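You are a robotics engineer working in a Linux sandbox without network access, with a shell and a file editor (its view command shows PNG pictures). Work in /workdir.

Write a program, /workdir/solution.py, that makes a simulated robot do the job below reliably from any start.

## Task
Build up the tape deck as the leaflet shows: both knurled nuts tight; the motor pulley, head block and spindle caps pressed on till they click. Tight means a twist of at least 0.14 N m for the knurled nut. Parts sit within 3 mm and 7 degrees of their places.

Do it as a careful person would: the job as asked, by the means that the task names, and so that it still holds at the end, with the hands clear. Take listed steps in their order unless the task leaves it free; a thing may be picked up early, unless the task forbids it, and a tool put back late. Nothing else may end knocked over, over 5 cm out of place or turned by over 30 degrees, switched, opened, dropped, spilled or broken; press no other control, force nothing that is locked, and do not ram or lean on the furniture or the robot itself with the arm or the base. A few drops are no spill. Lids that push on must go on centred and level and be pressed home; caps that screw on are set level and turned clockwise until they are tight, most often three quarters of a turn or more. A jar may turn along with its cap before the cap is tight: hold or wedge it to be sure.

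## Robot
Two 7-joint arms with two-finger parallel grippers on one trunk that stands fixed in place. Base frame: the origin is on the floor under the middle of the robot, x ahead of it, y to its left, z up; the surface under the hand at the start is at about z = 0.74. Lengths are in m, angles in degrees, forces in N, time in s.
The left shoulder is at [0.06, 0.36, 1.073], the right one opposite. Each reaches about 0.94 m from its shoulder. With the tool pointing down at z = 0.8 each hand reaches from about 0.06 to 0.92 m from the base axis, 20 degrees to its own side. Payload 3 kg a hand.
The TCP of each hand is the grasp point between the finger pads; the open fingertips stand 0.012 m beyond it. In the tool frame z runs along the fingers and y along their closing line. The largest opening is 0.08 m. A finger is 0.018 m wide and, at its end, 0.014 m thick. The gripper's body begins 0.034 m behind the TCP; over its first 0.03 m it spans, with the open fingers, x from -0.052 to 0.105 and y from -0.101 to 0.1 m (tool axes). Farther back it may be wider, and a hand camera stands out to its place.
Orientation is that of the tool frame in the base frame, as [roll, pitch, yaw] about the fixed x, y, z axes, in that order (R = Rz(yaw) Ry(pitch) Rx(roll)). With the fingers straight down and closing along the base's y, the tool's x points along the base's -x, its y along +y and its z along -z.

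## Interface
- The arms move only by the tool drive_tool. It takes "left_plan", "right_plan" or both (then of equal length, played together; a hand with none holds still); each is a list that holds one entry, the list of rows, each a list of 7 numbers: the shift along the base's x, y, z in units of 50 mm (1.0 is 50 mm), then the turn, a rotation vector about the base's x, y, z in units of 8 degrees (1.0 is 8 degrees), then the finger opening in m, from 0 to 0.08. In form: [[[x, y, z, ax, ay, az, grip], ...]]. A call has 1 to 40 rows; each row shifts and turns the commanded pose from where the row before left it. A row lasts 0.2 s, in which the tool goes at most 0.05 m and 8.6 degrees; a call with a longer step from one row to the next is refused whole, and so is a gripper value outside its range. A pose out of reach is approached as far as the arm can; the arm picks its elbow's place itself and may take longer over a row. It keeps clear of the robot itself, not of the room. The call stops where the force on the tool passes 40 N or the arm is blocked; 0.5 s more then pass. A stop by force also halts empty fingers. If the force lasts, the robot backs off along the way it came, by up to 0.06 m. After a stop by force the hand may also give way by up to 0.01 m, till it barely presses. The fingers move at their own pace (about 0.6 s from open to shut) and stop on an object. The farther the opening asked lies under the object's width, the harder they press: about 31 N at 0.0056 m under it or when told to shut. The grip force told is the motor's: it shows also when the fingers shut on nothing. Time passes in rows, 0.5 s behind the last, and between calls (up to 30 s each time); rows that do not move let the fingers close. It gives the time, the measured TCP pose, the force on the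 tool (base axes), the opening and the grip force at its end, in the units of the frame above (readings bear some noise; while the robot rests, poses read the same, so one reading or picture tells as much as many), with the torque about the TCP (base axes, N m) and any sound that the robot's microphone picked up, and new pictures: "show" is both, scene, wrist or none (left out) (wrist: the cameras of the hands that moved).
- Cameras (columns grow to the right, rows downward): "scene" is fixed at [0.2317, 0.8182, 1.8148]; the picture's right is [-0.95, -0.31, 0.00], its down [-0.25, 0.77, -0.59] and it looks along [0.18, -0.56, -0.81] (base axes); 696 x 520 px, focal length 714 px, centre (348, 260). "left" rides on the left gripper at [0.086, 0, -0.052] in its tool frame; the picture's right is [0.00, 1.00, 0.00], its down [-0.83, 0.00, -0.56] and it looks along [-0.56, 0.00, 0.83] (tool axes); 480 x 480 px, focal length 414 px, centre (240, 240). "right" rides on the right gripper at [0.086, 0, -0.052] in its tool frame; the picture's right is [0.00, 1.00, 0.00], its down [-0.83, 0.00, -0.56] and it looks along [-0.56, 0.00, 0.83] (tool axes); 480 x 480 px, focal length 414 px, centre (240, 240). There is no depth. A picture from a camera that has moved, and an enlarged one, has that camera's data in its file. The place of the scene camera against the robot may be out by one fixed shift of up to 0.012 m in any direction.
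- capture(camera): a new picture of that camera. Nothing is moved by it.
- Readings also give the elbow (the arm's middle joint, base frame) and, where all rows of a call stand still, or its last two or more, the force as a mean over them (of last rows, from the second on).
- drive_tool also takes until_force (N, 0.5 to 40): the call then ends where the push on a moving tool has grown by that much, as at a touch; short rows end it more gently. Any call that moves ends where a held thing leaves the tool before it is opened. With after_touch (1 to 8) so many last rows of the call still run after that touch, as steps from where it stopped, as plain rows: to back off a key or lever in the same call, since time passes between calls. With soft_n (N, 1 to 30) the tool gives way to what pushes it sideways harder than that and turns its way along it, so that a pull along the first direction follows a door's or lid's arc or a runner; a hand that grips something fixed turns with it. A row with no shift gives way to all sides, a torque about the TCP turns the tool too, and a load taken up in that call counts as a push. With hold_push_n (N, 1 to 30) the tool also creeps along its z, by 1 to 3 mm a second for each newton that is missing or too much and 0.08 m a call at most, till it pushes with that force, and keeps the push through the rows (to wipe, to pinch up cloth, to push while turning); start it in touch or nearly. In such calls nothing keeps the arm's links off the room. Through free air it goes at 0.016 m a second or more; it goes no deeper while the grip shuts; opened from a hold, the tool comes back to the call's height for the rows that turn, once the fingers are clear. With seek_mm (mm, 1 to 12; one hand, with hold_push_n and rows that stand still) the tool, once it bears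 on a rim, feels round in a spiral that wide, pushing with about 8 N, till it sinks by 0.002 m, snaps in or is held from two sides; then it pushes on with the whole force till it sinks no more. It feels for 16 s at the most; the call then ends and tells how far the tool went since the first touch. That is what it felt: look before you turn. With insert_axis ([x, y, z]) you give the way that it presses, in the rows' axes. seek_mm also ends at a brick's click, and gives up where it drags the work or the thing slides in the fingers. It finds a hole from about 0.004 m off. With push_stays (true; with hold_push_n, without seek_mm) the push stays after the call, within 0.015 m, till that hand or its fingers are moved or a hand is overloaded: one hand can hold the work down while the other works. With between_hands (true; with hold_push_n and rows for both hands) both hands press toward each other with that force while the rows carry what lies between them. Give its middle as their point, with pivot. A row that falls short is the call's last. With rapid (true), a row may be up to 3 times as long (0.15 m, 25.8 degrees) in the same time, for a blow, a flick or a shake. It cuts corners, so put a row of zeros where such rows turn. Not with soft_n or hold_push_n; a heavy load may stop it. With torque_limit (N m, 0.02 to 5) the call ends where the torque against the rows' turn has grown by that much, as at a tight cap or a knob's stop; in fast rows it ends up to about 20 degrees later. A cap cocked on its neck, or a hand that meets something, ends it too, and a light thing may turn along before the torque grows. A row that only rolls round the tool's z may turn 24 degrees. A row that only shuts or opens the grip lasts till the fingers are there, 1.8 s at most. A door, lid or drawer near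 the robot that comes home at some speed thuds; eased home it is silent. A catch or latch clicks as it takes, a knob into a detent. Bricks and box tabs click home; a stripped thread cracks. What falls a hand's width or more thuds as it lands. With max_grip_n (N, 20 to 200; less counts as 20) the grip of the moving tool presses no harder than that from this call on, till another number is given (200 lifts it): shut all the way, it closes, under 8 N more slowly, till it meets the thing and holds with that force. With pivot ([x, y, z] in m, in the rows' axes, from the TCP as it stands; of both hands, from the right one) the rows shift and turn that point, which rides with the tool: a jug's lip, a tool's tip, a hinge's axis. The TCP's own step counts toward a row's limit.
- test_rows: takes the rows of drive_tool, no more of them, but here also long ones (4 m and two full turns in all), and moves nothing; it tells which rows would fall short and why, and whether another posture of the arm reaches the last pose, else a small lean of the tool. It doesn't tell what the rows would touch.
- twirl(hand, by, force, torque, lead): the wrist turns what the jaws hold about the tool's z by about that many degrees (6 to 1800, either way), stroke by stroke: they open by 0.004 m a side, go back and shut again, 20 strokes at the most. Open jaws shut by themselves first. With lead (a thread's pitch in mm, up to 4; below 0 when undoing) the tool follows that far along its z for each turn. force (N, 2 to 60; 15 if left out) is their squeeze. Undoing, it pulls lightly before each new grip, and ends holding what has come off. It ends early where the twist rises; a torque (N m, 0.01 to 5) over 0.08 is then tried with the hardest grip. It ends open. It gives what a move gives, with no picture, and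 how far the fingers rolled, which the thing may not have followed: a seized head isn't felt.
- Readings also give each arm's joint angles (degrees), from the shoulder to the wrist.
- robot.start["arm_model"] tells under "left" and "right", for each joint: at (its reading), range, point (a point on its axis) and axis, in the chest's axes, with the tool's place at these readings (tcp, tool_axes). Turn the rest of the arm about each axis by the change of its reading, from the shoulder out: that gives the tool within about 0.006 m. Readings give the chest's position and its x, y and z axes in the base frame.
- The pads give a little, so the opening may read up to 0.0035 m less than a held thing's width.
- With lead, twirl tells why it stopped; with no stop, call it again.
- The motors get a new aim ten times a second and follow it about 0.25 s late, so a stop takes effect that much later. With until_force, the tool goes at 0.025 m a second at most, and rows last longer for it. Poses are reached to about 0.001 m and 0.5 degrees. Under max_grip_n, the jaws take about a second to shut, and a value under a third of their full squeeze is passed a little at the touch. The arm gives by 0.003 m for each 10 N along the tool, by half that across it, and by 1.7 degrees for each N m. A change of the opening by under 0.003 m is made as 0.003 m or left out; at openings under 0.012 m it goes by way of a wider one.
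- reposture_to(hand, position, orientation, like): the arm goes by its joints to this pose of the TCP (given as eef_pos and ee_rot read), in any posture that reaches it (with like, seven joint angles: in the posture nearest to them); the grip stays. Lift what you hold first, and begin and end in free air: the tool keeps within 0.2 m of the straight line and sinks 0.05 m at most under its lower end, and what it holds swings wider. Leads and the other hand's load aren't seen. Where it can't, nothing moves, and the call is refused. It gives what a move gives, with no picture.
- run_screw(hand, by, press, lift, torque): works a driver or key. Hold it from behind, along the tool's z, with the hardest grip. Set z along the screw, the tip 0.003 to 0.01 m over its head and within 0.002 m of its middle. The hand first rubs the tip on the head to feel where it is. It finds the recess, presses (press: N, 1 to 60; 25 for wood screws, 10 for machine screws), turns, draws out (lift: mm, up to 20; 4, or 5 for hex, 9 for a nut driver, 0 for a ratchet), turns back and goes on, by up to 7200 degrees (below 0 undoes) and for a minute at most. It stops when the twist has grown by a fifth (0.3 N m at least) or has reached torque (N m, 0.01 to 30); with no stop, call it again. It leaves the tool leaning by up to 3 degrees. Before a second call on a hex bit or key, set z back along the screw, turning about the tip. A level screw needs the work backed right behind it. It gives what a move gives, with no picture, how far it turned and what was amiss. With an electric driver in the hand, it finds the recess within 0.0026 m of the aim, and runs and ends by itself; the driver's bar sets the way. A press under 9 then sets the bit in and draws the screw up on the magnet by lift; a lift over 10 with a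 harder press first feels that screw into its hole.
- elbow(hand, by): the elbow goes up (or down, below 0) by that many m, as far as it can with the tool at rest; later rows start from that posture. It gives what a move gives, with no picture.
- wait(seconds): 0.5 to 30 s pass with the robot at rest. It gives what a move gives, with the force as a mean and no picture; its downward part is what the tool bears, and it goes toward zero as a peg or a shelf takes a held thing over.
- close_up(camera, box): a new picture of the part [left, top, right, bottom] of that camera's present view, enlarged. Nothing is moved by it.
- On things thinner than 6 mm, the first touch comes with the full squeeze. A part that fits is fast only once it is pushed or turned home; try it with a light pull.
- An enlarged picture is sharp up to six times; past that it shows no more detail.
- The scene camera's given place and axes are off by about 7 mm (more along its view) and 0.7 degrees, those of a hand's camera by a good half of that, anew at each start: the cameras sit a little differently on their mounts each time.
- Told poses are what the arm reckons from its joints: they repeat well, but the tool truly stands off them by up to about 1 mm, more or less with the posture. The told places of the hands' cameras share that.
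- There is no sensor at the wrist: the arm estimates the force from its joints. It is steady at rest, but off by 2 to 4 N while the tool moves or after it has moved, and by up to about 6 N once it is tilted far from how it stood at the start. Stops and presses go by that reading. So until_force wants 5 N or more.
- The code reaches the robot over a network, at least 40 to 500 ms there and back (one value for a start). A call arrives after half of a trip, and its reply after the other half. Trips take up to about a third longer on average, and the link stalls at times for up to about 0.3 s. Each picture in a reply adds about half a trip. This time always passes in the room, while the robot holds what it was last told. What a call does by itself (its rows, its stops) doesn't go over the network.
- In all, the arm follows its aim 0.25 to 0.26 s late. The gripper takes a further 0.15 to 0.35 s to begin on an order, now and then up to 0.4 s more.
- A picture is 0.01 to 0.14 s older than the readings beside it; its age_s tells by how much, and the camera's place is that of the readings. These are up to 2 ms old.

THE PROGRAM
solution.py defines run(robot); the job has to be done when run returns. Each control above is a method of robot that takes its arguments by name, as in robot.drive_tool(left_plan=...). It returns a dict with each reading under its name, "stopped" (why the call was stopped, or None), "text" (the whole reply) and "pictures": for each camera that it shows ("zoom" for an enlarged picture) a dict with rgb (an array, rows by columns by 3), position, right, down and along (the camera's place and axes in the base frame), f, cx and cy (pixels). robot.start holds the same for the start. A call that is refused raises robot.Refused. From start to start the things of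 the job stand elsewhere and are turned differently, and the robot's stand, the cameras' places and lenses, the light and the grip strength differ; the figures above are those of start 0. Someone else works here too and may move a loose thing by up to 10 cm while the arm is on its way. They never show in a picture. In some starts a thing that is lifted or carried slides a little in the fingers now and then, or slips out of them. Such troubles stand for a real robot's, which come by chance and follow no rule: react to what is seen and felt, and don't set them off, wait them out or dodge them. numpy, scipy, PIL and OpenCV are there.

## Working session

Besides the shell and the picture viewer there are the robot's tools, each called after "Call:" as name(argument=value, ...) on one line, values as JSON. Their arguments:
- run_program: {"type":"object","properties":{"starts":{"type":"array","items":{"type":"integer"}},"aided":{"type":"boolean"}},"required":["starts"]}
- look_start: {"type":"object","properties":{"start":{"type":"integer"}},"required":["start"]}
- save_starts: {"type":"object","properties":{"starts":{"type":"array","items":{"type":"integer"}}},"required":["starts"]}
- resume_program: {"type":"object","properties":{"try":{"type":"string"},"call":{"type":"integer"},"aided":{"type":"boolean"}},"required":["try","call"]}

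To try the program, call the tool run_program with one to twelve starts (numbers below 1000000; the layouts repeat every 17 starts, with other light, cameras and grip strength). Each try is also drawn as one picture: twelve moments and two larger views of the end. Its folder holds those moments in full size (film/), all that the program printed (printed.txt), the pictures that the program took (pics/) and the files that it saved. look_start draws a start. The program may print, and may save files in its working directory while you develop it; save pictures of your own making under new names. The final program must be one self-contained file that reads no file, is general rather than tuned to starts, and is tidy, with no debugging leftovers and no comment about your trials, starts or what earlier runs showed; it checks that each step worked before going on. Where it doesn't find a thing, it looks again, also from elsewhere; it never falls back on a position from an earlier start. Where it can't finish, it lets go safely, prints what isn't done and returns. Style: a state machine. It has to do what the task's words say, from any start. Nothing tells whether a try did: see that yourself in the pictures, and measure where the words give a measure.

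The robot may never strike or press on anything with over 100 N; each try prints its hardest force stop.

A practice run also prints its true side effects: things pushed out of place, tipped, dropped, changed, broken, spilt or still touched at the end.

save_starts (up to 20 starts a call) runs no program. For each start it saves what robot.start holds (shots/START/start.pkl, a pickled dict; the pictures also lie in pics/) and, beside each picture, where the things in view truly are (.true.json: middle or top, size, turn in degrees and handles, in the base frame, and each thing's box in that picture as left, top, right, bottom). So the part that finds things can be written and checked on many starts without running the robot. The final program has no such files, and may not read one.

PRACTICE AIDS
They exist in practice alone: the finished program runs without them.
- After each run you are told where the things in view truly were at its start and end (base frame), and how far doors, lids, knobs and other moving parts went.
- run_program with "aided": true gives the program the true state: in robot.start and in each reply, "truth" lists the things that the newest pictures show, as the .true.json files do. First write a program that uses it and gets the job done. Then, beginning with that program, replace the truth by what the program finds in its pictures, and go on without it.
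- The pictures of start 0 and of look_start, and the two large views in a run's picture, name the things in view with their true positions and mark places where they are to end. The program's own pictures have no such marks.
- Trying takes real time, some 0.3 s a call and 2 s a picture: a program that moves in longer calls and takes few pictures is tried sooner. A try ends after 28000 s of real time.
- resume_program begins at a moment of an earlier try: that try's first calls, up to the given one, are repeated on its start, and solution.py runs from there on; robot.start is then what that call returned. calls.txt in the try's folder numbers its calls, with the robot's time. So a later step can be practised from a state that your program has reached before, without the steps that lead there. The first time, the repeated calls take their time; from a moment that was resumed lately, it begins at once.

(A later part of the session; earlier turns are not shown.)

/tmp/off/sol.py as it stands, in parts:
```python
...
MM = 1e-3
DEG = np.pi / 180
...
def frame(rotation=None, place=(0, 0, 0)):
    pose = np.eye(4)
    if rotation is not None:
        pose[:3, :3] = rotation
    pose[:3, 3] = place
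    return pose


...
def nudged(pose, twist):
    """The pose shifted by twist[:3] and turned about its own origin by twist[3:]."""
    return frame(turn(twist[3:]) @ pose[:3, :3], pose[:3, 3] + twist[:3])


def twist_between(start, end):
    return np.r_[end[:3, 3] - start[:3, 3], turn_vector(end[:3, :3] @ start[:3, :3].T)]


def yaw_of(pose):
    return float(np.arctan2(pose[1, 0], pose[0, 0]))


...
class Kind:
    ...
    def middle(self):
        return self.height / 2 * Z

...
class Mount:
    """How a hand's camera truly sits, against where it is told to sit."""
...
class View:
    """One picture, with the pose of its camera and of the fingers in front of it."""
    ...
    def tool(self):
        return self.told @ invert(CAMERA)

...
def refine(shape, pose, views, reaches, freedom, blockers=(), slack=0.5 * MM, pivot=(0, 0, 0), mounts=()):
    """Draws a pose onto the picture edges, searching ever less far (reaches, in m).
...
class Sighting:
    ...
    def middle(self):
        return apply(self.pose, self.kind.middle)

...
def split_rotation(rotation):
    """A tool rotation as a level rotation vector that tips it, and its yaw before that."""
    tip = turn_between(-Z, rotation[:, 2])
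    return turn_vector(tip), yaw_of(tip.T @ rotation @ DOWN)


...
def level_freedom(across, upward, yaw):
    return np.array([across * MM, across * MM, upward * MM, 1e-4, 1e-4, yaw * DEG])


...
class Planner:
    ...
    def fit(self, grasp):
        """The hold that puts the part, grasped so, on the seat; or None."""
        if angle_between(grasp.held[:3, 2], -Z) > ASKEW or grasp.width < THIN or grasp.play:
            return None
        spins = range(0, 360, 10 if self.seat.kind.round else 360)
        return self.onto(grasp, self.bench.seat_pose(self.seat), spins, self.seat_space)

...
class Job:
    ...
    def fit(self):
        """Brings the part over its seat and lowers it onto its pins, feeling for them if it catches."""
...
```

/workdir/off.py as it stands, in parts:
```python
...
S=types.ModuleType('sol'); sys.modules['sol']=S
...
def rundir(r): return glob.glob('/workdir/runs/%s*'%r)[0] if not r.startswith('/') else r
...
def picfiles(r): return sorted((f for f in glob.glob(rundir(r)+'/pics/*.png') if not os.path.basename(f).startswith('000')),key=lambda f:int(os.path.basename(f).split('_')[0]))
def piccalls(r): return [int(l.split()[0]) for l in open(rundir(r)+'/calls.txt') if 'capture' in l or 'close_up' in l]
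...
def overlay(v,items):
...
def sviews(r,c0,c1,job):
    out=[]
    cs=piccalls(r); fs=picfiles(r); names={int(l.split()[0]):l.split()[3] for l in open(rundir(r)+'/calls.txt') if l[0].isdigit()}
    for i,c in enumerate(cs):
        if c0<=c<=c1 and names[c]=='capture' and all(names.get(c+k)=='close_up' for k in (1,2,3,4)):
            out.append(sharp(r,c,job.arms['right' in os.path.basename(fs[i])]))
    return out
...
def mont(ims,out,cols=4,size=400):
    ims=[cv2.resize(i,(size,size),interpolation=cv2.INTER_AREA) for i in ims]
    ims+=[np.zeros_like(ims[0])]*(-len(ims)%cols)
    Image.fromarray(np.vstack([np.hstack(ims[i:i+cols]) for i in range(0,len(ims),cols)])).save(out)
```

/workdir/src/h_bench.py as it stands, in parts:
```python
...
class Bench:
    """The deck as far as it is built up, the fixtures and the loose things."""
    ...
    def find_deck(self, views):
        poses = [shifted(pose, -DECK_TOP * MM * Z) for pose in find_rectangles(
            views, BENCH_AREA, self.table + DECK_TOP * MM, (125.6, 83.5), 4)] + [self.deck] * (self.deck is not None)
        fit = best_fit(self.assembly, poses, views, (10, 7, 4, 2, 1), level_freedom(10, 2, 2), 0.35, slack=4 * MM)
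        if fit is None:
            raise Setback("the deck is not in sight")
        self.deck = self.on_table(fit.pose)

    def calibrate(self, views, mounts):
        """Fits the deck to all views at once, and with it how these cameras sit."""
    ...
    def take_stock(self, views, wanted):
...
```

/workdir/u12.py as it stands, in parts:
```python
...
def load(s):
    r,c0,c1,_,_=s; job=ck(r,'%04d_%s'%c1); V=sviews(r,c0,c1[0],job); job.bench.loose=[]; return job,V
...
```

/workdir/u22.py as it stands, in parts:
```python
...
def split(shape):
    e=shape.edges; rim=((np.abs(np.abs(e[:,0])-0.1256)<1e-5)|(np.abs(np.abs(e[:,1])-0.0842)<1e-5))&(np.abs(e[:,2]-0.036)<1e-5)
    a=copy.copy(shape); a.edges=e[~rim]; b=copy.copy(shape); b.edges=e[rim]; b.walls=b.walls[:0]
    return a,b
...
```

View /workdir/runs/036_start136/film.png

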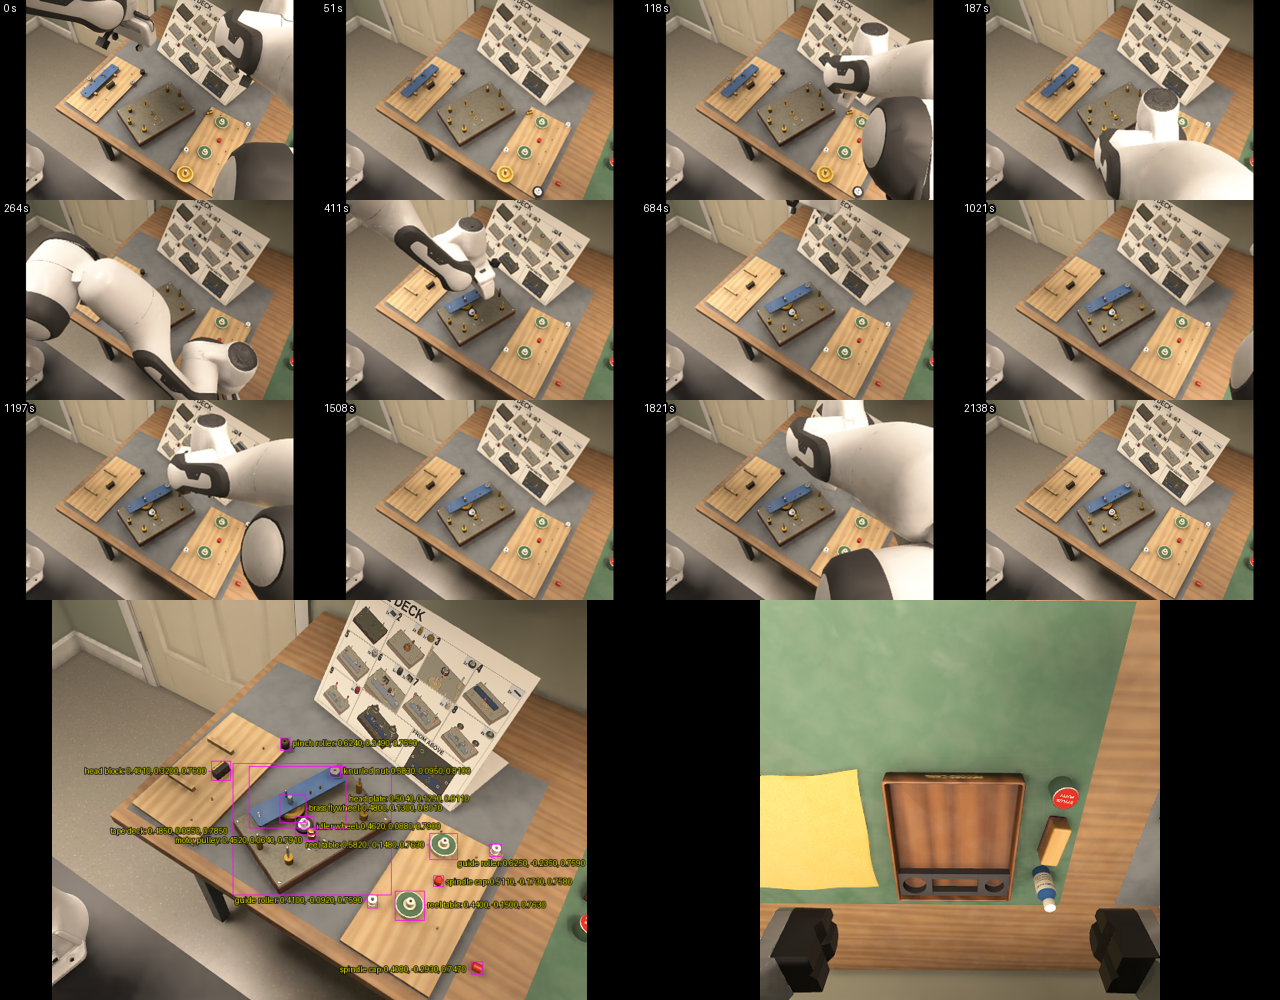

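```bash
cd /workdir && sed -n '/def take_stock/,$p' src/h_bench.py; cat src/f_space.py; cat > u24.py <<'EOF'
from u20 import *
import sys,time
r=sys.argv[1]
job=types.SimpleNamespace(arms=[types.SimpleNamespace(mount=S.Mount()) for _ in range(2)])
views=sviews(r,0,125,job); print(len(views),[ (v.tool[:3,3].round(2).tolist()) for v in views])
b=S.Bench(); b.find_deck(views[:8]); print('deck',b.deck[:3,3],np.degrees(S.yaw_of(b.deck))); b.calibrate(views,[a.mount for a in job.arms]); print('deck',b.deck[:3,3],np.degrees(S.yaw_of(b.deck)))
b.take_stock(views,[s.kind for s in S.SEATS])
print([(p[:3,3].round(3),round(np.degrees(S.yaw_of(p)))) for _,p in b.boards])
for p in b.loose: print(p.kind.name,p.middle.round(3).tolist(),int(p.tilt/DEG),int(p.worth*1e3),'%.2f %.2f'%(p.support,p.colour),p.spare)
pickle.dump(None,open('/tmp/x.pkl','wb'))
mont([overlay(v,[(b.assembly,b.deck),*b.boards,*((p.kind.shape,p.pose) for p in b.loose)]) for v in views],'/tmp/m_%s.png'%r[-3:],4,480)
EOF
(python u24.py 036_start136 > /tmp/a.txt 2>&1 &  python u24.py 036_start132 > /tmp/b.txt 2>&1; wait); cat /tmp/a.txt /tmp/b.txt
```

```text
    def take_stock(self, views, wanted):
        self.loose, again = [], bool(self.boards)
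        self.find_leaflet(views)
        if PLATE in wanted:
            self.find_plate(views)
        if self.plate_home is None:
            if not self.loose:
                raise Setback("the head plate is not in sight")
            self.plate_home = self.loose[0].pose
        self.find_boards(views)
        self.find_parts(views, wanted, thorough=again)
# ---------------------------------------------------------------- room for the hand

TIP_ROOM, BODY_ROOM = 1.3 * MM, 4 * MM


def face_points(low, high, step):
    """Points all over the faces of a box, given in mm."""
    axes = [np.linspace(a, b, int(np.ceil((b - a) / step)) + 1) for a, b in zip(low, high)]
    points = np.stack(np.meshgrid(*axes), -1).reshape(-1, 3)
    return points[((points == low) | (points == high)).any(1)] * MM


@lru_cache(64)
def finger_points(opening):
    """Points on both fingers, which taper toward their tips, in the tool frame."""
    points = face_points((-9, 0, -33), (9, 14.5, 12), 3)
    points[:, 0] *= np.interp(points[:, 2], (-20 * MM, 0), (1.2, 1))
    points[:, 1] *= np.interp(points[:, 2], (-20 * MM, 12 * MM), (1.83, 1))
    return np.vstack([apply(pose, points) for pose in finger_poses(frame(), opening)])


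BODY_POINTS = np.vstack([
    face_points((-21, -102, -100), (21, 102, -34), 9), face_points((-52, -16, -84), (-30, 16, -49), 9),
    face_points((66, -16, -78), (106, 16, -39), 9),
    [(45 * MM * np.cos(angle), 45 * MM * np.sin(angle), z * MM)
     for angle in spread(0, 2 * np.pi, 0.2) for z in (-107, -120, -135, -150)]])


class Space:
    """Level by level, how far the nearest thing is. All things are taken to reach down to the table,
    so a pose that is free can be reached from straight above."""

    def __init__(self, things, table, grid):
        self.grid = grid
        self.heights = np.full(grid.size, table, np.float32)
        hulls = [apply(pose, corners) for shape, pose in things for corners in shape.hulls]
        for corners in sorted(hulls, key=lambda corners: corners[:, 2].max()):
            cells = np.rint(16 * (corners[:, :2] - grid.low) / grid.cell).astype(np.int32)[:, ::-1]
            top = table + np.rint((corners[:, 2].max() - table) / MM) * MM
            cv2.fillConvexPoly(self.heights, cv2.convexHull(cells.copy()), max(top, table), shift=4)
        self.levels = np.unique(self.heights)
        self.gaps = np.full((len(self.levels) + 1, *grid.size), 255, np.uint8)
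        for gaps, level in zip(self.gaps, self.levels):
            cells = cv2.distanceTransform((self.heights < level).astype(np.uint8), cv2.DIST_L2, 5)
            gaps[:] = np.minimum(4 * cells, 255)

    def cells(self, points):
        cells = self.grid.index(points).clip(0, np.array(self.grid.size) - 1)
        return cells[..., 0], cells[..., 1]

    def height(self, points):
        return self.heights[self.cells(points)]

    def gap(self, points):
        """The level distance from each point to the nearest thing that reaches its height."""
        return self.gaps[np.searchsorted(self.levels, points[..., 2]), *self.cells(points)] * (self.grid.cell / 4)

    def room(self, tools, points, below):
        """For each tool pose, the least gap around its points, which also keep that far above things."""
        tools = np.asarray(tools)
        return np.concatenate([
            self.gap(points @ some[:, :3, :3].transpose(0, 2, 1) + some[:, None, :3, 3] - below * Z).min(1)
            for some in np.array_split(tools, len(tools) // 200 + 1)])

    def body_room(self, tools):
        return self.room(tools, BODY_POINTS, BODY_ROOM) - BODY_ROOM

    def finger_room(self, tools, opening):
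        return self.room(tools, finger_points(opening), TIP_ROOM)

    def best_openings(self, tools, width, gaps):
        """For each tool pose about a part: the best opening, and how far the hand may then stray."""
        tools = np.asarray(tools)
        leeway = np.minimum(self.body_room(tools), self.finger_room(tools, width) * 2)
        free = leeway > 0
        choices = np.zeros((len(gaps), len(tools)))
        for choice, gap in zip(choices, gaps if free.any() else ()):
            choice[free] = np.minimum(self.finger_room(tools[free], width + 2 * gap), gap)
        return width + 2 * np.array(gaps)[choices.argmax(0)], np.minimum(leeway, choices.max(0))
14 [[0.44, 0.38, 1.08], [0.63, 0.38, 1.09], [0.63, 0.14, 1.1], [0.44, 0.14, 1.08], [0.44, -0.33, 1.08], [0.63, -0.33, 1.1], [0.63, -0.1, 1.1], [0.44, -0.1, 1.08], [0.37, 0.12, 1.02], [0.4, 0.0, 1.02], [0.53, -0.02, 1.02], [0.5, 0.2, 1.02], [0.38, 0.15, 1.02], [0.39, 0.02, 1.02]]
deck [0.48 0.09 0.74] 157.339980815722
calibrated 0.7638 [0.48 0.09 0.74] ([ 1.01  7.44  0.6   5.04 -3.48  9.14] [-0.97 -2.37 -5.77 -1.3  -1.57 -3.56])
deck [0.48 0.09 0.74] 156.91044930079156
[(array([ 0.48, -0.17,  0.74]), 0), (array([0.48, 0.33, 0.74]), -2)]
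head plate [0.485, 0.369, 0.765] 0 424 0.86 0.98 False
reel table [0.582, -0.147, 0.766] 0 358 0.77 1.00 False
reel table [0.44, -0.149, 0.764] 0 326 0.79 0.92 False
flywheel [0.335, -0.13, 0.775] 0 298 0.82 0.75 False
idler wheel [0.345, -0.247, 0.762] 0 286 0.74 0.98 False
head block [0.49, 0.319, 0.761] 0 208 0.80 0.94 False
pinch roller [0.623, 0.25, 0.76] 0 194 0.82 0.95 False
guide roller [0.411, -0.091, 0.76] 0 190 0.78 0.99 False
guide roller [0.625, -0.234, 0.762] 0 179 0.71 1.00 False
spindle cap [0.511, -0.171, 0.759] 0 164 0.80 0.89 False
knurled nut [0.469, 0.418, 0.75] 2 162 0.83 1.00 False
knurled nut [0.552, 0.251, 0.758] 0 138 0.69 0.98 False
reel table [0.547, 0.414, 0.766] 95 112 0.51 0.99 True
motor pulley [0.597, -0.088, 0.757] 86 110 0.65 0.85 False
spindle cap [0.408, -0.292, 0.748] 90 115 0.62 0.98 False
reel table [0.428, 0.418, 0.774] 95 71 0.42 0.99 True
knurled nut [0.751, -0.427, 0.751] 118 64 0.48 0.99 True
knurled nut [0.796, -0.447, 0.751] 29 54 0.44 1.00 True
head block [0.573, -0.484, 0.753] 24 31 0.46 0.57 True
idler wheel [0.802, -0.511, 0.755] 122 36 0.55 0.45 True
15 [[0.44, 0.38, 1.08], [0.63, 0.38, 1.1], [0.63, 0.14, 1.1], [0.44, 0.14, 1.08], [0.44, -0.33, 1.08], [0.63, -0.33, 1.1], [0.63, -0.1, 1.1], [0.44, -0.1, 1.08], [0.56, 0.23, 1.02], [0.58, 0.1, 1.02], [0.65, 0.3, 1.02], [0.55, 0.21, 1.02], [0.59, 0.09, 1.02], [0.42, 0.42, 1.08], [0.59, 0.44, 1.1]]
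deck [0.67 0.18 0.74] -89.86236490419488
calibrated 0.5038 [0.66 0.18 0.74] ([ 0.67 -0.6  -6.66  7.49  4.01  3.47] [-2.96 -1.22 -6.85 -4.06  9.34 11.16])
deck [0.66 0.18 0.74] -90.01342719576303
[(array([ 0.84, -0.48,  0.74]), -1), (array([0.62, 0.43, 0.74]), 5)]
head plate [0.621, 0.465, 0.762] 2 438 0.81 0.99 False
head block [0.905, -0.404, 0.763] 94 132 0.56 1.00 False
head block [0.944, -0.471, 0.762] 20 121 0.75 0.56 True
pinch roller [0.753, 0.37, 0.762] 0 91 0.60 0.78 False
head block [0.645, 0.379, 0.759] 2 90 0.59 0.74 True
head block [0.948, -0.412, 0.759] 17 75 0.61 0.56 True
head block [0.716, -0.399, 0.762] 95 71 0.53 0.70 True
guide roller [0.91, -0.33, 0.752] 36 73 0.45 0.99 False
guide roller [0.981, -0.327, 0.753] 44 65 0.48 1.00 False
knurled nut [0.566, 0.338, 0.753] 14 39 0.39 0.98 True
knurled nut [0.747, 0.412, 0.761] 24 35 0.45 0.77 True
idler wheel [0.84, -0.588, 0.76] 88 34 0.36 1.00 True
idler wheel [0.66, -0.034, 0.759] 174 41 0.41 0.75 True
guide roller [0.617, -0.146, 0.752] 87 40 0.40 0.90 True
knurled nut [1.013, 0.032, 0.751] 107 50 0.54 1.00 True
```

View /tmp/m_132.png

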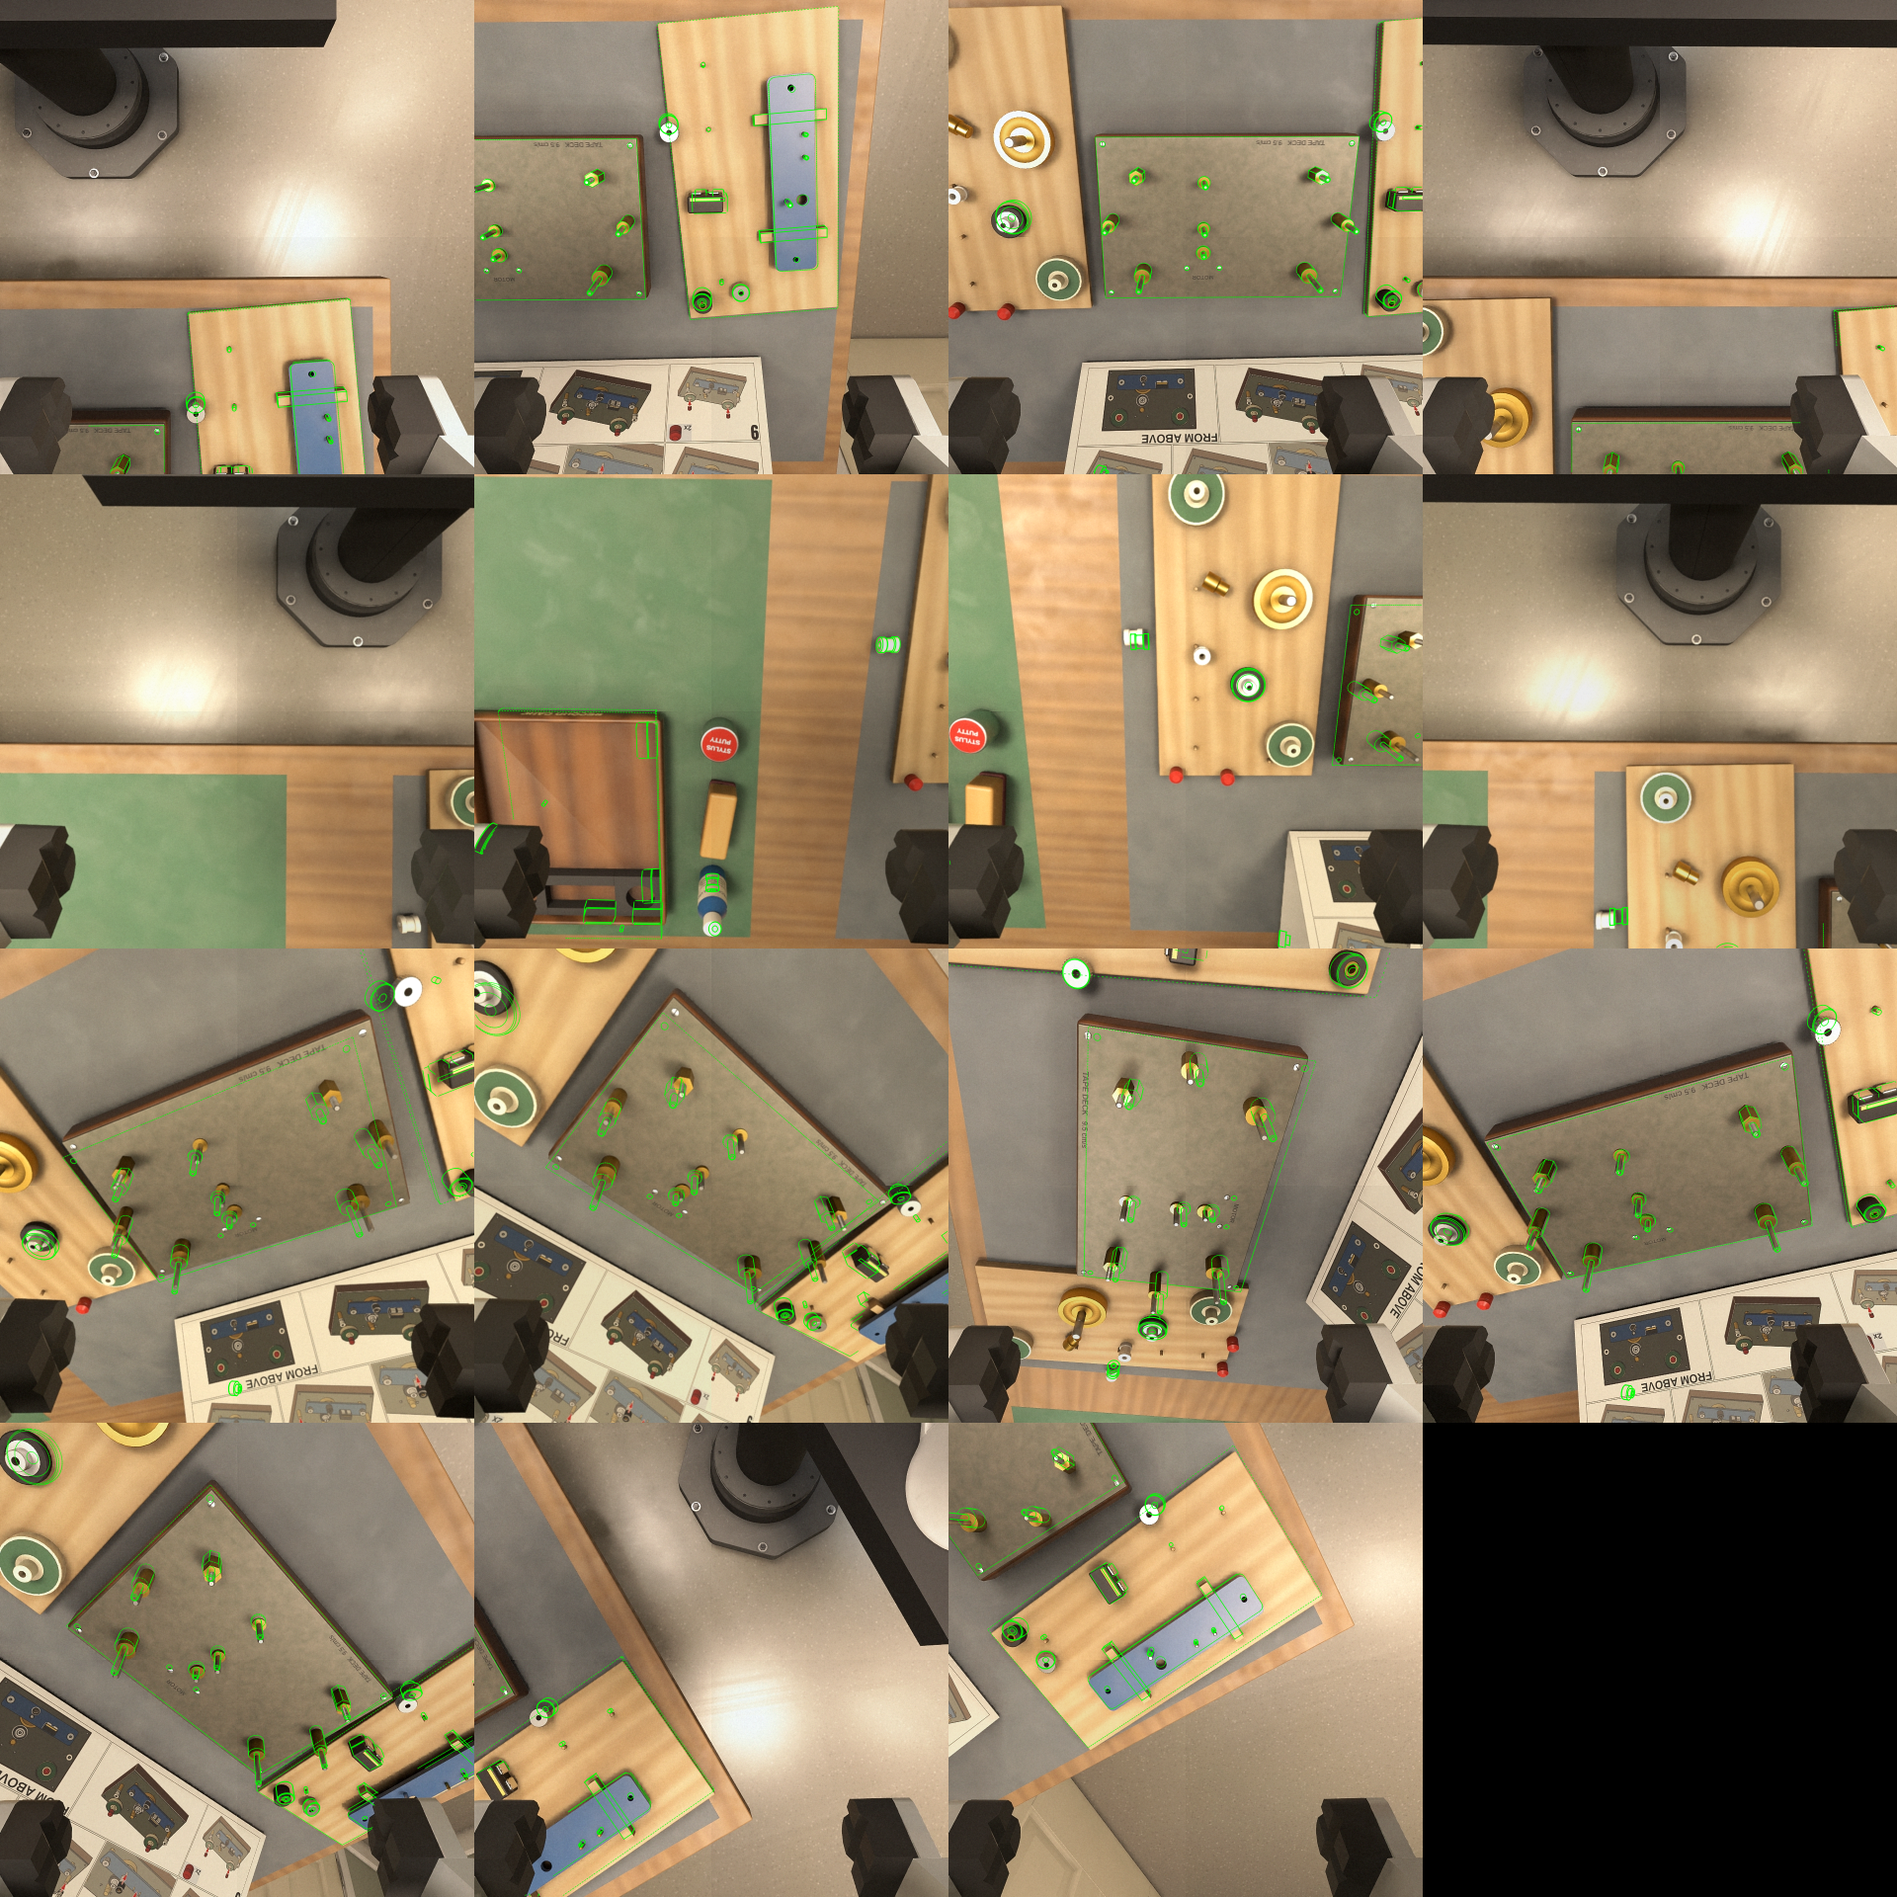

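```bash
cd /workdir && cat > u25.py <<'EOF'
from off import *
import sys
r=sys.argv[1]; t0,t1=map(float,sys.argv[2:4])
names={int(l.split()[0]):(float(l.split()[1]),l.split()[3]) for l in open(rundir(r)+'/calls.txt') if l[0].isdigit()}
pf=dict(zip(piccalls(r),picfiles(r))); skip=0
for c,(t,n) in names.items():
    if not t0<t<t1 or n=='test_rows': continue
    if n=='close_up' and any(names.get(c-k,(0,0))[1]=='capture' and all(names.get(c-k+j,(0,0))[1]=='close_up' for j in (1,2,3,4)) for k in (1,2,3,4)): continue
    if c in pf:
        f=pf[c]; d=json.load(open(f[:-4]+'.json')); v=S.View({**d,'rgb':np.zeros((2,2,3),np.uint8)},S.Mount(),0.08); T=v.tool
        print('\n',c,t,n,os.path.basename(f),T[:3,3].round(3),'lean %.0f'%np.degrees(np.arcsin(T[2,0])),'yaw %.0f'%np.degrees(S.split_rotation(T[:3,:3])[1]),end=' | ')
    else: print(c,t,n[:5],end='; ')
EOF
python u25.py 036_start135 90 330 | cut -c1-230
cat > solution.py <<'EOF'
def run(robot):
    print({k: v for k, v in robot.start.items() if k.endswith(("eef_pos", "ee_rot", "grip_width")) or k in ("time", "stopped", "heard")})
EOF
```

```text
113 123.7 drive; 114 126.1 repos; 116 129.8 drive; 117 131.6 repos; 
 118 131.9 close_up 134_zoom.png [ 0.558 -0.225  0.89 ] lean -0 yaw -15 | 120 135.8 drive; 
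 121 136.0 close_up 138_zoom.png [ 0.559 -0.225  0.89 ] lean 0 yaw 75 | 123 143.7 drive; 
 124 143.9 close_up 142_zoom.png [ 0.56  -0.227  0.809] lean -25 yaw 100 | 125 145.0 drive; 126 148.8 drive; 
 127 149.0 close_up 145_zoom.png [ 0.558 -0.228  0.769] lean -25 yaw 101 | 128 150.7 drive; 129 152.6 drive; 131 157.8 drive; 132 159.5 drive; 
 133 159.8 capture 152_right.png [ 0.299 -0.044  0.777] lean 50 yaw 150 | 134 163.7 drive; 135 165.0 drive; 136 166.9 drive; 138 170.1 drive; 
 139 170.3 close_up 159_zoom.png [ 0.307 -0.049  0.885] lean -0 yaw 141 | 141 174.2 drive; 142 175.7 repos; 
 143 175.9 close_up 164_zoom.png [ 0.306 -0.049  0.886] lean -0 yaw 52 | 145 182.7 drive; 146 184.7 repos; 148 189.6 drive; 149 191.9 repos; 150 193.5 drive; 
 151 193.7 close_up 173_zoom.png [ 0.305 -0.047  0.807] lean 0 yaw -90 | 152 194.8 drive; 153 198.6 drive; 
 154 198.8 close_up 177_zoom.png [ 0.304 -0.047  0.768] lean -0 yaw -90 | 155 200.5 drive; 156 202.5 drive; 157 203.8 drive; 158 206.0 drive; 160 210.1 drive; 161 211.8 repos; 
 162 212.0 capture 186_left.png [0.441 0.379 1.08 ] lean 34 yaw 0 | 168 215.7 drive; 
 169 215.9 capture 193_left.png [0.627 0.38  1.095] lean 17 yaw 0 | 175 220.1 drive; 
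 176 220.3 capture 201_left.png [0.627 0.14  1.096] lean 17 yaw 0 | 182 223.9 drive; 
 183 224.2 capture 208_left.png [0.443 0.14  1.079] lean 34 yaw -0 | 189 229.4 drive; 190 231.0 repos; 192 233.7 drive; 193 235.4 repos; 
 194 235.7 capture 220_right.png [ 0.442 -0.33   1.08 ] lean 34 yaw 0 | 200 239.3 drive; 
 201 239.5 capture 227_right.png [ 0.628 -0.33   1.095] lean 17 yaw -0 | 207 243.4 drive; 
 208 243.6 capture 235_right.png [ 0.627 -0.1    1.096] lean 17 yaw 0 | 214 247.2 drive; 
 215 247.4 capture 242_right.png [ 0.442 -0.1    1.079] lean 34 yaw -0 | 221 254.3 drive; 222 255.9 repos; 
 223 256.2 capture 250_right.png [0.36  0.02  1.023] lean 0 yaw -26 | 229 260.7 drive; 
 230 261.0 capture 258_right.png [ 0.373 -0.107  1.022] lean 0 yaw 39 | 236 265.7 drive; 237 267.5 repos; 
 238 267.8 capture 266_right.png [ 0.493 -0.145  1.023] lean -0 yaw 104 | 244 301.7 drive; 
 245 302.0 close_up 274_zoom.png [ 0.332 -0.064  0.881] lean -0 yaw 107 | 247 305.9 drive; 
 248 306.2 close_up 277_zoom.png [ 0.332 -0.062  0.88 ] lean 0 yaw 18 | 250 317.3 drive; 251 319.1 repos; 253 324.2 drive; 254 326.6 repos; 255 328.1 drive; 
 256 328.3 close_up 286_zoom.png [ 0.328 -0.06   0.798] lean 0 yaw -34 | 257 329.4 drive; 
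```

Call:
resume_program(try="036_start131", call=130)

```text
start 131: the program ran to its end; ended at 164 s after 0 calls; force stops 0; side effects: td pulley on the floor; picture: runs/037_start131/film.png
truly, at the start (base frame, m): tape deck middle [0.642, 0.14, 0.785], turned -12.0 degrees; brass flywheel middle [0.479, -0.035, 0.771], turned -130.0 degrees; idler wheel middle [0.785, -0.202, 0.757], turned 31.0 degrees; reel table middle [0.647, -0.074, 0.763], turned 147.0 degrees; guide roller middle [0.523, -0.096, 0.759], turned 110.0 degrees; reel table middle [0.724, -0.068, 0.763], turned 4.0 degrees; guide roller middle [0.682, -0.165, 0.759], turned -92.0 degrees; head plate middle [0.64, 0.415, 0.775], turned 0.0 degrees; pinch roller middle [0.765, 0.322, 0.759], turned 2.0 degrees; motor pulley middle [0.556, -0.186, 0.758], turned 160.0 degrees; spindle cap middle [0.641, -0.243, 0.747], turned -83.0 degrees; spindle cap middle [0.591, -0.237, 0.747], turned -175.0 degrees; head block middle [0.516, 0.286, 0.757], turned 89.0 degrees; knurled nut middle [0.612, 0.298, 0.757], turned -167.0 degrees; knurled nut middle [0.708, 0.493, 0.749], turned -3.0 degrees; wheel board middle [0.643, -0.108, 0.748], turned -90.0 degrees
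truly, at the end (base frame, m): tape deck middle [0.642, 0.14, 0.785], turned -12.0 degrees; brass flywheel middle [0.479, -0.035, 0.771], turned -130.0 degrees; idler wheel middle [0.785, -0.202, 0.757], turned 31.0 degrees; reel table middle [0.647, -0.074, 0.763], turned 147.0 degrees; guide roller middle [0.523, -0.096, 0.759], turned 110.0 degrees; reel table middle [0.724, -0.068, 0.763], turned 4.0 degrees; guide roller middle [0.682, -0.165, 0.759], turned -92.0 degrees; head plate middle [0.64, 0.415, 0.775], turned 0.0 degrees; pinch roller middle [0.765, 0.322, 0.759], turned 2.0 degrees; spindle cap middle [0.641, -0.243, 0.747], turned -83.0 degrees; spindle cap middle [0.591, -0.237, 0.747], turned -175.0 degrees; head block middle [0.516, 0.286, 0.757], turned 89.0 degrees; knurled nut middle [0.612, 0.298, 0.757], turned -167.0 degrees; knurled nut middle [0.708, 0.493, 0.749], turned -3.0 degrees; wheel board middle [0.643, -0.108, 0.748], turned -90.0 degrees; putty tin middle [0.72, -0.375, 0.757], turned -100.0 degrees
{'stopped': 'stopped in row 31 (right hand): the held thing left the tool; the commanded pose is now the measured one', 'time': 163.5, 'left_eef_pos': [0.3787, 0.5805, 1.14], 'left_ee_rot': [179.7, 0.3, -180.0], 'left_grip_width': 0.08, 'right_eef_pos': [0.5298, -0.1614, 0.8705], 'right_ee_rot': [143.1, -14.8, 172.0], 'right_grip_width': 0.0, 'heard': 'thud'}
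```

```bash
cd /workdir && for r in runs/023_* runs/026_* runs/029_* runs/030_* runs/031_* runs/034_* runs/036_*; do sort -u $r/printed.txt | sed -E 's/(motor pulley|flywheel|idler wheel|head plate|knurled nut|pinch roller|head block|guide roller|reel table|spindle cap)/P/g' | cut -c1-70 | sort -u; done | sort | uniq -c | sort -rn; grep -c "met something" runs/0*/printed.txt | grep -v ":0"; grep -h "^calibrated" runs/02[3-9]*/log.txt runs/03*/log.txt | awk '{print $2}' | sort -n | awk '{a[NR]=$1} END{for(i=1;i<=12;i++) printf a[i]" "; print "... median",a[int(NR/2)],"n",NR}'; for r in runs/02[3-9]*/ runs/03*/; do grep -m1 "^calibrated" $r/log.txt 2>/dev/null | awk '{printf $2" "}'; done
```

```text
     51 The tape deck is built up.
     18 inspect: the P is not where it was seen
     16 pick: the P has moved
     12 fit: the part has slipped out of the fingers
     11 choose: no P is in sight
     10 set_down: the part has slipped out of the fingers
      9 pick: the part has slipped out of the fingers
      8 fit: dropped on purpose
      6 The P goes no further, but no click was heard.
      4 Not done: P
      3 set_down: the left arm finds no way
      3 pick: the right arm finds no way
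      3 pick: no hand can take the P where it lies
      3 Not done: P, P, P, P, P, P, P, P, P, P, P, P, P, P
      2 pick: the left arm finds no way
      2 Not done: P, P, P, P, P, P, P, P, P
      1 survey: the pictures of the deck do not agree
      1 survey: the boards are not in sight
      1 survey: the P is not in sight
      1 set_down: the P is hard to stand up
      1 set_down: something lies where the part was to be set down
      1 recover: the left arm did not get through: out of reach
      1 pick: the fingers met something beside the P
      1 pick: the fingers did not shut on the part as meant
      1 fit: the left arm did not get through: out of reach
      1 Not done: P, P, P, P, P, P, P, P, P, P, P, P, P
      1 Not done: P, P, P, P, P, P, P, P, P, P, P, P
      1 Not done: P, P, P, P, P, P, P, P, P, P, P
      1 In doubt: the P goes no further, but it was not felt to be tight
runs/022_start43/printed.txt:1
runs/028_start95/printed.txt:8
runs/028_start97/printed.txt:27
runs/036_start136/printed.txt:5
0.6317 0.6455 0.6463 0.6485 0.6486 0.6494 0.6503 0.6507 0.651 0.6519 0.6525 0.6528 ... median 0.7214 n 423
0.7447 0.7445 0.7438 0.7367 0.7343 0.7624 0.7374 0.7814 0.7366 0.75 0.7544 0.758 0.7692 0.7729 0.7352 0.7301 0.7713 0.7444 0.7267 0.7316 0.717 0.7723 0.7704 0.7719 0.7323 0.7745 0.7545 0.7233 0.7288 0.7764 0.7601 0.7578 0.7539 0.7771 0.7001 0.7286 0.7487 0.7807 0.7721 0.7341 0.7595 0.7642 0.7601 0.7481 0.7557 0.7442 0.747 0.7558 0.7413 0.773 0.7434 0.7678 0.748 0.7634 0.7538 0.7592 0.7417 0.7921 0.7509 0.754 
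```

```bash
cd /workdir && cat > u26.py <<'EOF'
from u20 import *
import sys,time,copy as cp
S.note=lambda *a:None
def load(r):
    job=types.SimpleNamespace(arms=[types.SimpleNamespace(mount=S.Mount()) for _ in range(2)])
    views=sviews(r,0,125,job)
    n=8
    while n<len(views) and views[n].tool[2,3]<1.05: n+=1
    return views[:n],[a.mount for a in job.arms]
R0=(10,7,5,3,2,1.5,1,1,0.7)
def joint(b,views,mounts,reaches=R0,deck=None):
    return S.refine(b.assembly,b.deck if deck is None else deck,views,np.array(reaches)*MM,S.level_freedom(10,0.4,2),slack=0.7*MM,mounts=mounts)
def v_old(b,views,mounts): return joint(b,views,mounts)
def v_wide(b,views,mounts): return joint(b,views,mounts,(22,18,14,10,10,7,5,3,2,1.5,1,1,0.7))
def v_own(b,views,mounts):
    for m in mounts:
        own=[v for v in views if v.mount is m]; res=[]
        for x,y in S.product((0,-9,9),repeat=2):
            m.error=S.frame(None,(x*MM,y*MM,0))
            f=joint(b,own,[m],(14,10,7,5,3,2,1)); res.append((f.support,m.error,f.pose))
            if f.support>0.65: break
        _,m.error,deck=max(res,key=lambda r:r[0])
    return joint(b,views,mounts,(5,3,2,1.5,1,1,0.7),deck)
if __name__=='__main__':
    rng=np.random.default_rng(int(sys.argv[1]))
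    for r in sys.argv[2:]:
        views,mounts=load(r); told=[v.told for v in views]
        for k in range(4):
            P={id(m):S.nudged(S.frame(),rng.normal(size=6)*np.r_[4*MM,4*MM,4*MM,0.4*DEG,0.4*DEG,0.4*DEG]*(k>0)) for m in mounts}
            for v,t in zip(views,told): v.told=t@P[id(v.mount)]
            for m in mounts: m.error=S.frame()
            b=S.Bench(); out=[]
            try: b.find_deck(views[:8])
            except S.Setback: print(r,k,'no deck'); continue
            for f in (v_old,v_wide,v_own):
                for m in mounts: m.error=S.frame()
                t=time.time(); fit=f(b,views,mounts); out.append('%.2f (%.0fs)'%(fit.support,time.time()-t))
            print(r,k,out,[np.round(S.twist_between(S.frame(),m.error)*1e3).astype(int).tolist() for m in mounts],flush=True)
EOF
(python u26.py 1 036_start132 036_start130 036_start131 036_start133 036_start134 > /tmp/a.txt 2>&1 &  python u26.py 2 036_start135 036_start136 036_start137 036_start138 036_start139 > /tmp/b.txt 2>&1; wait); cat /tmp/a.txt /tmp/b.txt
```

```text
036_start132 0 ['0.52 (6s)', '0.78 (7s)', '0.78 (12s)'] [[5, -3, -7, 8, 4, 5], [-1, 4, 7, 2, -1, -10]]
036_start132 1 no deck
036_start132 2 ['0.41 (3s)', '0.60 (6s)', '0.19 (13s)'] [[9, 3, -7, 8, 3, 5], [-1, 4, 0, 8, -27, -15]]
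036_start132 3 no deck
036_start130 0 ['0.79 (3s)', '0.79 (9s)', '0.79 (7s)'] [[0, 3, -1, 6, 9, 2], [5, -1, 5, 5, 1, 3]]
036_start130 1 ['0.70 (3s)', '0.79 (6s)', '0.79 (6s)'] [[0, 2, 3, 14, 8, 6], [4, -4, 11, 3, -8, 5]]
036_start130 2 ['0.65 (6s)', '0.79 (12s)', '0.79 (13s)'] [[3, 1, -2, 0, 12, 13], [5, 1, 2, 3, 12, 11]]
036_start130 3 ['0.79 (4s)', '0.79 (10s)', '0.79 (9s)'] [[-3, 1, 1, 6, 6, -1], [1, -2, 5, 6, -7, 18]]
036_start131 0 ['0.79 (6s)', '0.79 (4s)', '0.79 (10s)'] [[2, 2, 2, -1, 5, -1], [-2, -1, -4, 7, -1, -9]]
036_start131 1 ['0.79 (4s)', '0.79 (6s)', '0.79 (10s)'] [[-5, 3, 5, -2, 7, -7], [-2, -1, -1, 4, 6, -14]]
036_start131 2 ['0.40 (5s)', '0.79 (8s)', '0.79 (11s)'] [[-5, 9, 12, -5, -12, 5], [3, -3, -1, 11, 2, -13]]
036_start131 3 ['0.79 (8s)', '0.79 (7s)', '0.79 (11s)'] [[3, 1, 3, 5, 8, 5], [-2, 4, 0, -3, 0, -9]]
036_start133 0 ['0.80 (9s)', '0.80 (10s)', '0.80 (4s)'] [[2, 2, 3, 3, 4, -8], [0, 3, 1, 3, -1, 4]]
036_start133 1 ['0.63 (4s)', '0.79 (11s)', '0.79 (7s)'] [[7, 1, 11, 3, -3, -7], [2, 2, -2, -2, -15, 3]]
036_start133 2 ['0.80 (7s)', '0.80 (8s)', '0.80 (11s)'] [[4, 2, 3, 3, 4, -10], [6, 0, 3, 11, -6, -5]]
036_start133 3 ['0.80 (5s)', '0.80 (4s)', '0.80 (5s)'] [[0, 1, 7, -17, -3, 0], [3, 3, 7, 1, 2, -4]]
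036_start134 0 ['0.76 (7s)', '0.77 (5s)', '0.77 (9s)'] [[0, 0, -1, -3, -3, -5], [0, -1, 2, -5, -3, -1]]
036_start134 1 ['0.76 (3s)', '0.76 (8s)', '0.76 (8s)'] [[3, 0, 4, -16, 3, -2], [-2, 1, 3, -1, -2, 7]]
036_start134 2 ['0.76 (5s)', '0.76 (3s)', '0.76 (14s)'] [[2, 1, 1, -3, -2, -10], [1, -1, 5, -2, 6, -4]]
036_start134 3 ['0.76 (11s)', '0.76 (8s)', '0.76 (16s)'] [[4, 3, -2, -5, -1, 9], [-2, -2, 8, -10, 2, 7]]
036_start135 0 ['0.77 (4s)', '0.77 (8s)', '0.77 (12s)'] [[-1, 0, 5, -2, -5, -2], [-6, 0, -1, 2, 3, 3]]
036_start135 1 ['0.77 (6s)', '0.77 (6s)', '0.77 (9s)'] [[0, 3, 3, -2, -9, 3], [-7, 3, -4, 1, 1, 0]]
036_start135 2 ['0.54 (5s)', '0.77 (4s)', '0.77 (6s)'] [[3, -4, -3, 9, 7, 9], [-10, -1, -5, -3, 2, 1]]
036_start135 3 ['0.77 (5s)', '0.77 (7s)', '0.77 (8s)'] [[0, -4, 9, 1, -6, -14], [-3, 4, 1, -5, 5, -6]]
036_start136 0 ['0.76 (3s)', '0.76 (5s)', '0.76 (11s)'] [[1, 7, 1, 5, -3, 9], [-1, -2, -6, -1, -2, -4]]
036_start136 1 ['0.70 (16s)', '0.76 (5s)', '0.76 (8s)'] [[-2, 8, 2, 6, -8, 17], [5, 7, -10, -2, -12, -4]]
036_start136 2 ['0.76 (6s)', '0.76 (10s)', '0.76 (5s)'] [[4, 5, 1, 14, 3, -3], [-2, -4, -5, 4, -8, -3]]
036_start136 3 ['0.76 (4s)', '0.76 (5s)', '0.76 (10s)'] [[4, 8, 4, 4, -11, 15], [-7, 0, -6, 5, 0, -4]]
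036_start137 0 ['0.77 (5s)', '0.77 (9s)', '0.77 (4s)'] [[2, -2, 5, -6, 5, -9], [1, -2, 1, -5, 1, -5]]
036_start137 1 ['0.77 (6s)', '0.77 (11s)', '0.77 (6s)'] [[-5, 2, 1, 0, 2, 5], [-2, -2, 5, -17, -4, -5]]
036_start137 2 ['0.77 (7s)', '0.77 (7s)', '0.77 (11s)'] [[5, -2, 6, -11, -1, -5], [3, 0, 6, -1, 2, -10]]
036_start137 3 ['0.77 (6s)', '0.77 (14s)', '0.77 (5s)'] [[-3, 1, 3, -3, -10, -8], [-1, 1, 4, -7, 4, -7]]
036_start138 0 ['0.80 (3s)', '0.80 (10s)', '0.80 (7s)'] [[-1, 1, -5, 4, 7, -1], [-1, -3, -5, 6, 7, -2]]
036_start138 1 ['0.80 (7s)', '0.80 (8s)', '0.80 (11s)'] [[-2, -2, -7, 5, 16, 4], [-1, 5, -8, 7, 9, -9]]
036_start138 2 ['0.80 (5s)', '0.80 (5s)', '0.80 (4s)'] [[-4, 0, -1, 2, 4, 5], [-6, -5, 3, 5, 16, -10]]
036_start138 3 ['0.63 (7s)', '0.80 (6s)', '0.80 (9s)'] [[-4, 5, -1, 3, 9, -12], [-4, -2, -7, 20, 5, -8]]
036_start139 0 ['0.77 (4s)', '0.77 (9s)', '0.77 (7s)'] [[2, 1, 0, 8, -2, 1], [-1, 2, 3, -1, 2, -7]]
036_start139 1 ['0.49 (5s)', '0.77 (3s)', '0.77 (14s)'] [[-4, 0, 7, 22, 0, -8], [-1, 2, 4, -7, -1, -8]]
036_start139 2 ['0.39 (15s)', '0.77 (7s)', '0.77 (14s)'] [[5, -3, -5, 18, -18, -5], [1, 10, 1, -5, 7, 6]]
036_start139 3 ['0.48 (1s)', '0.77 (2s)', '0.77 (2s)'] [[-3, 4, 2, -11, -17, -6], [1, 0, 12, -2, 8, 2]]
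```

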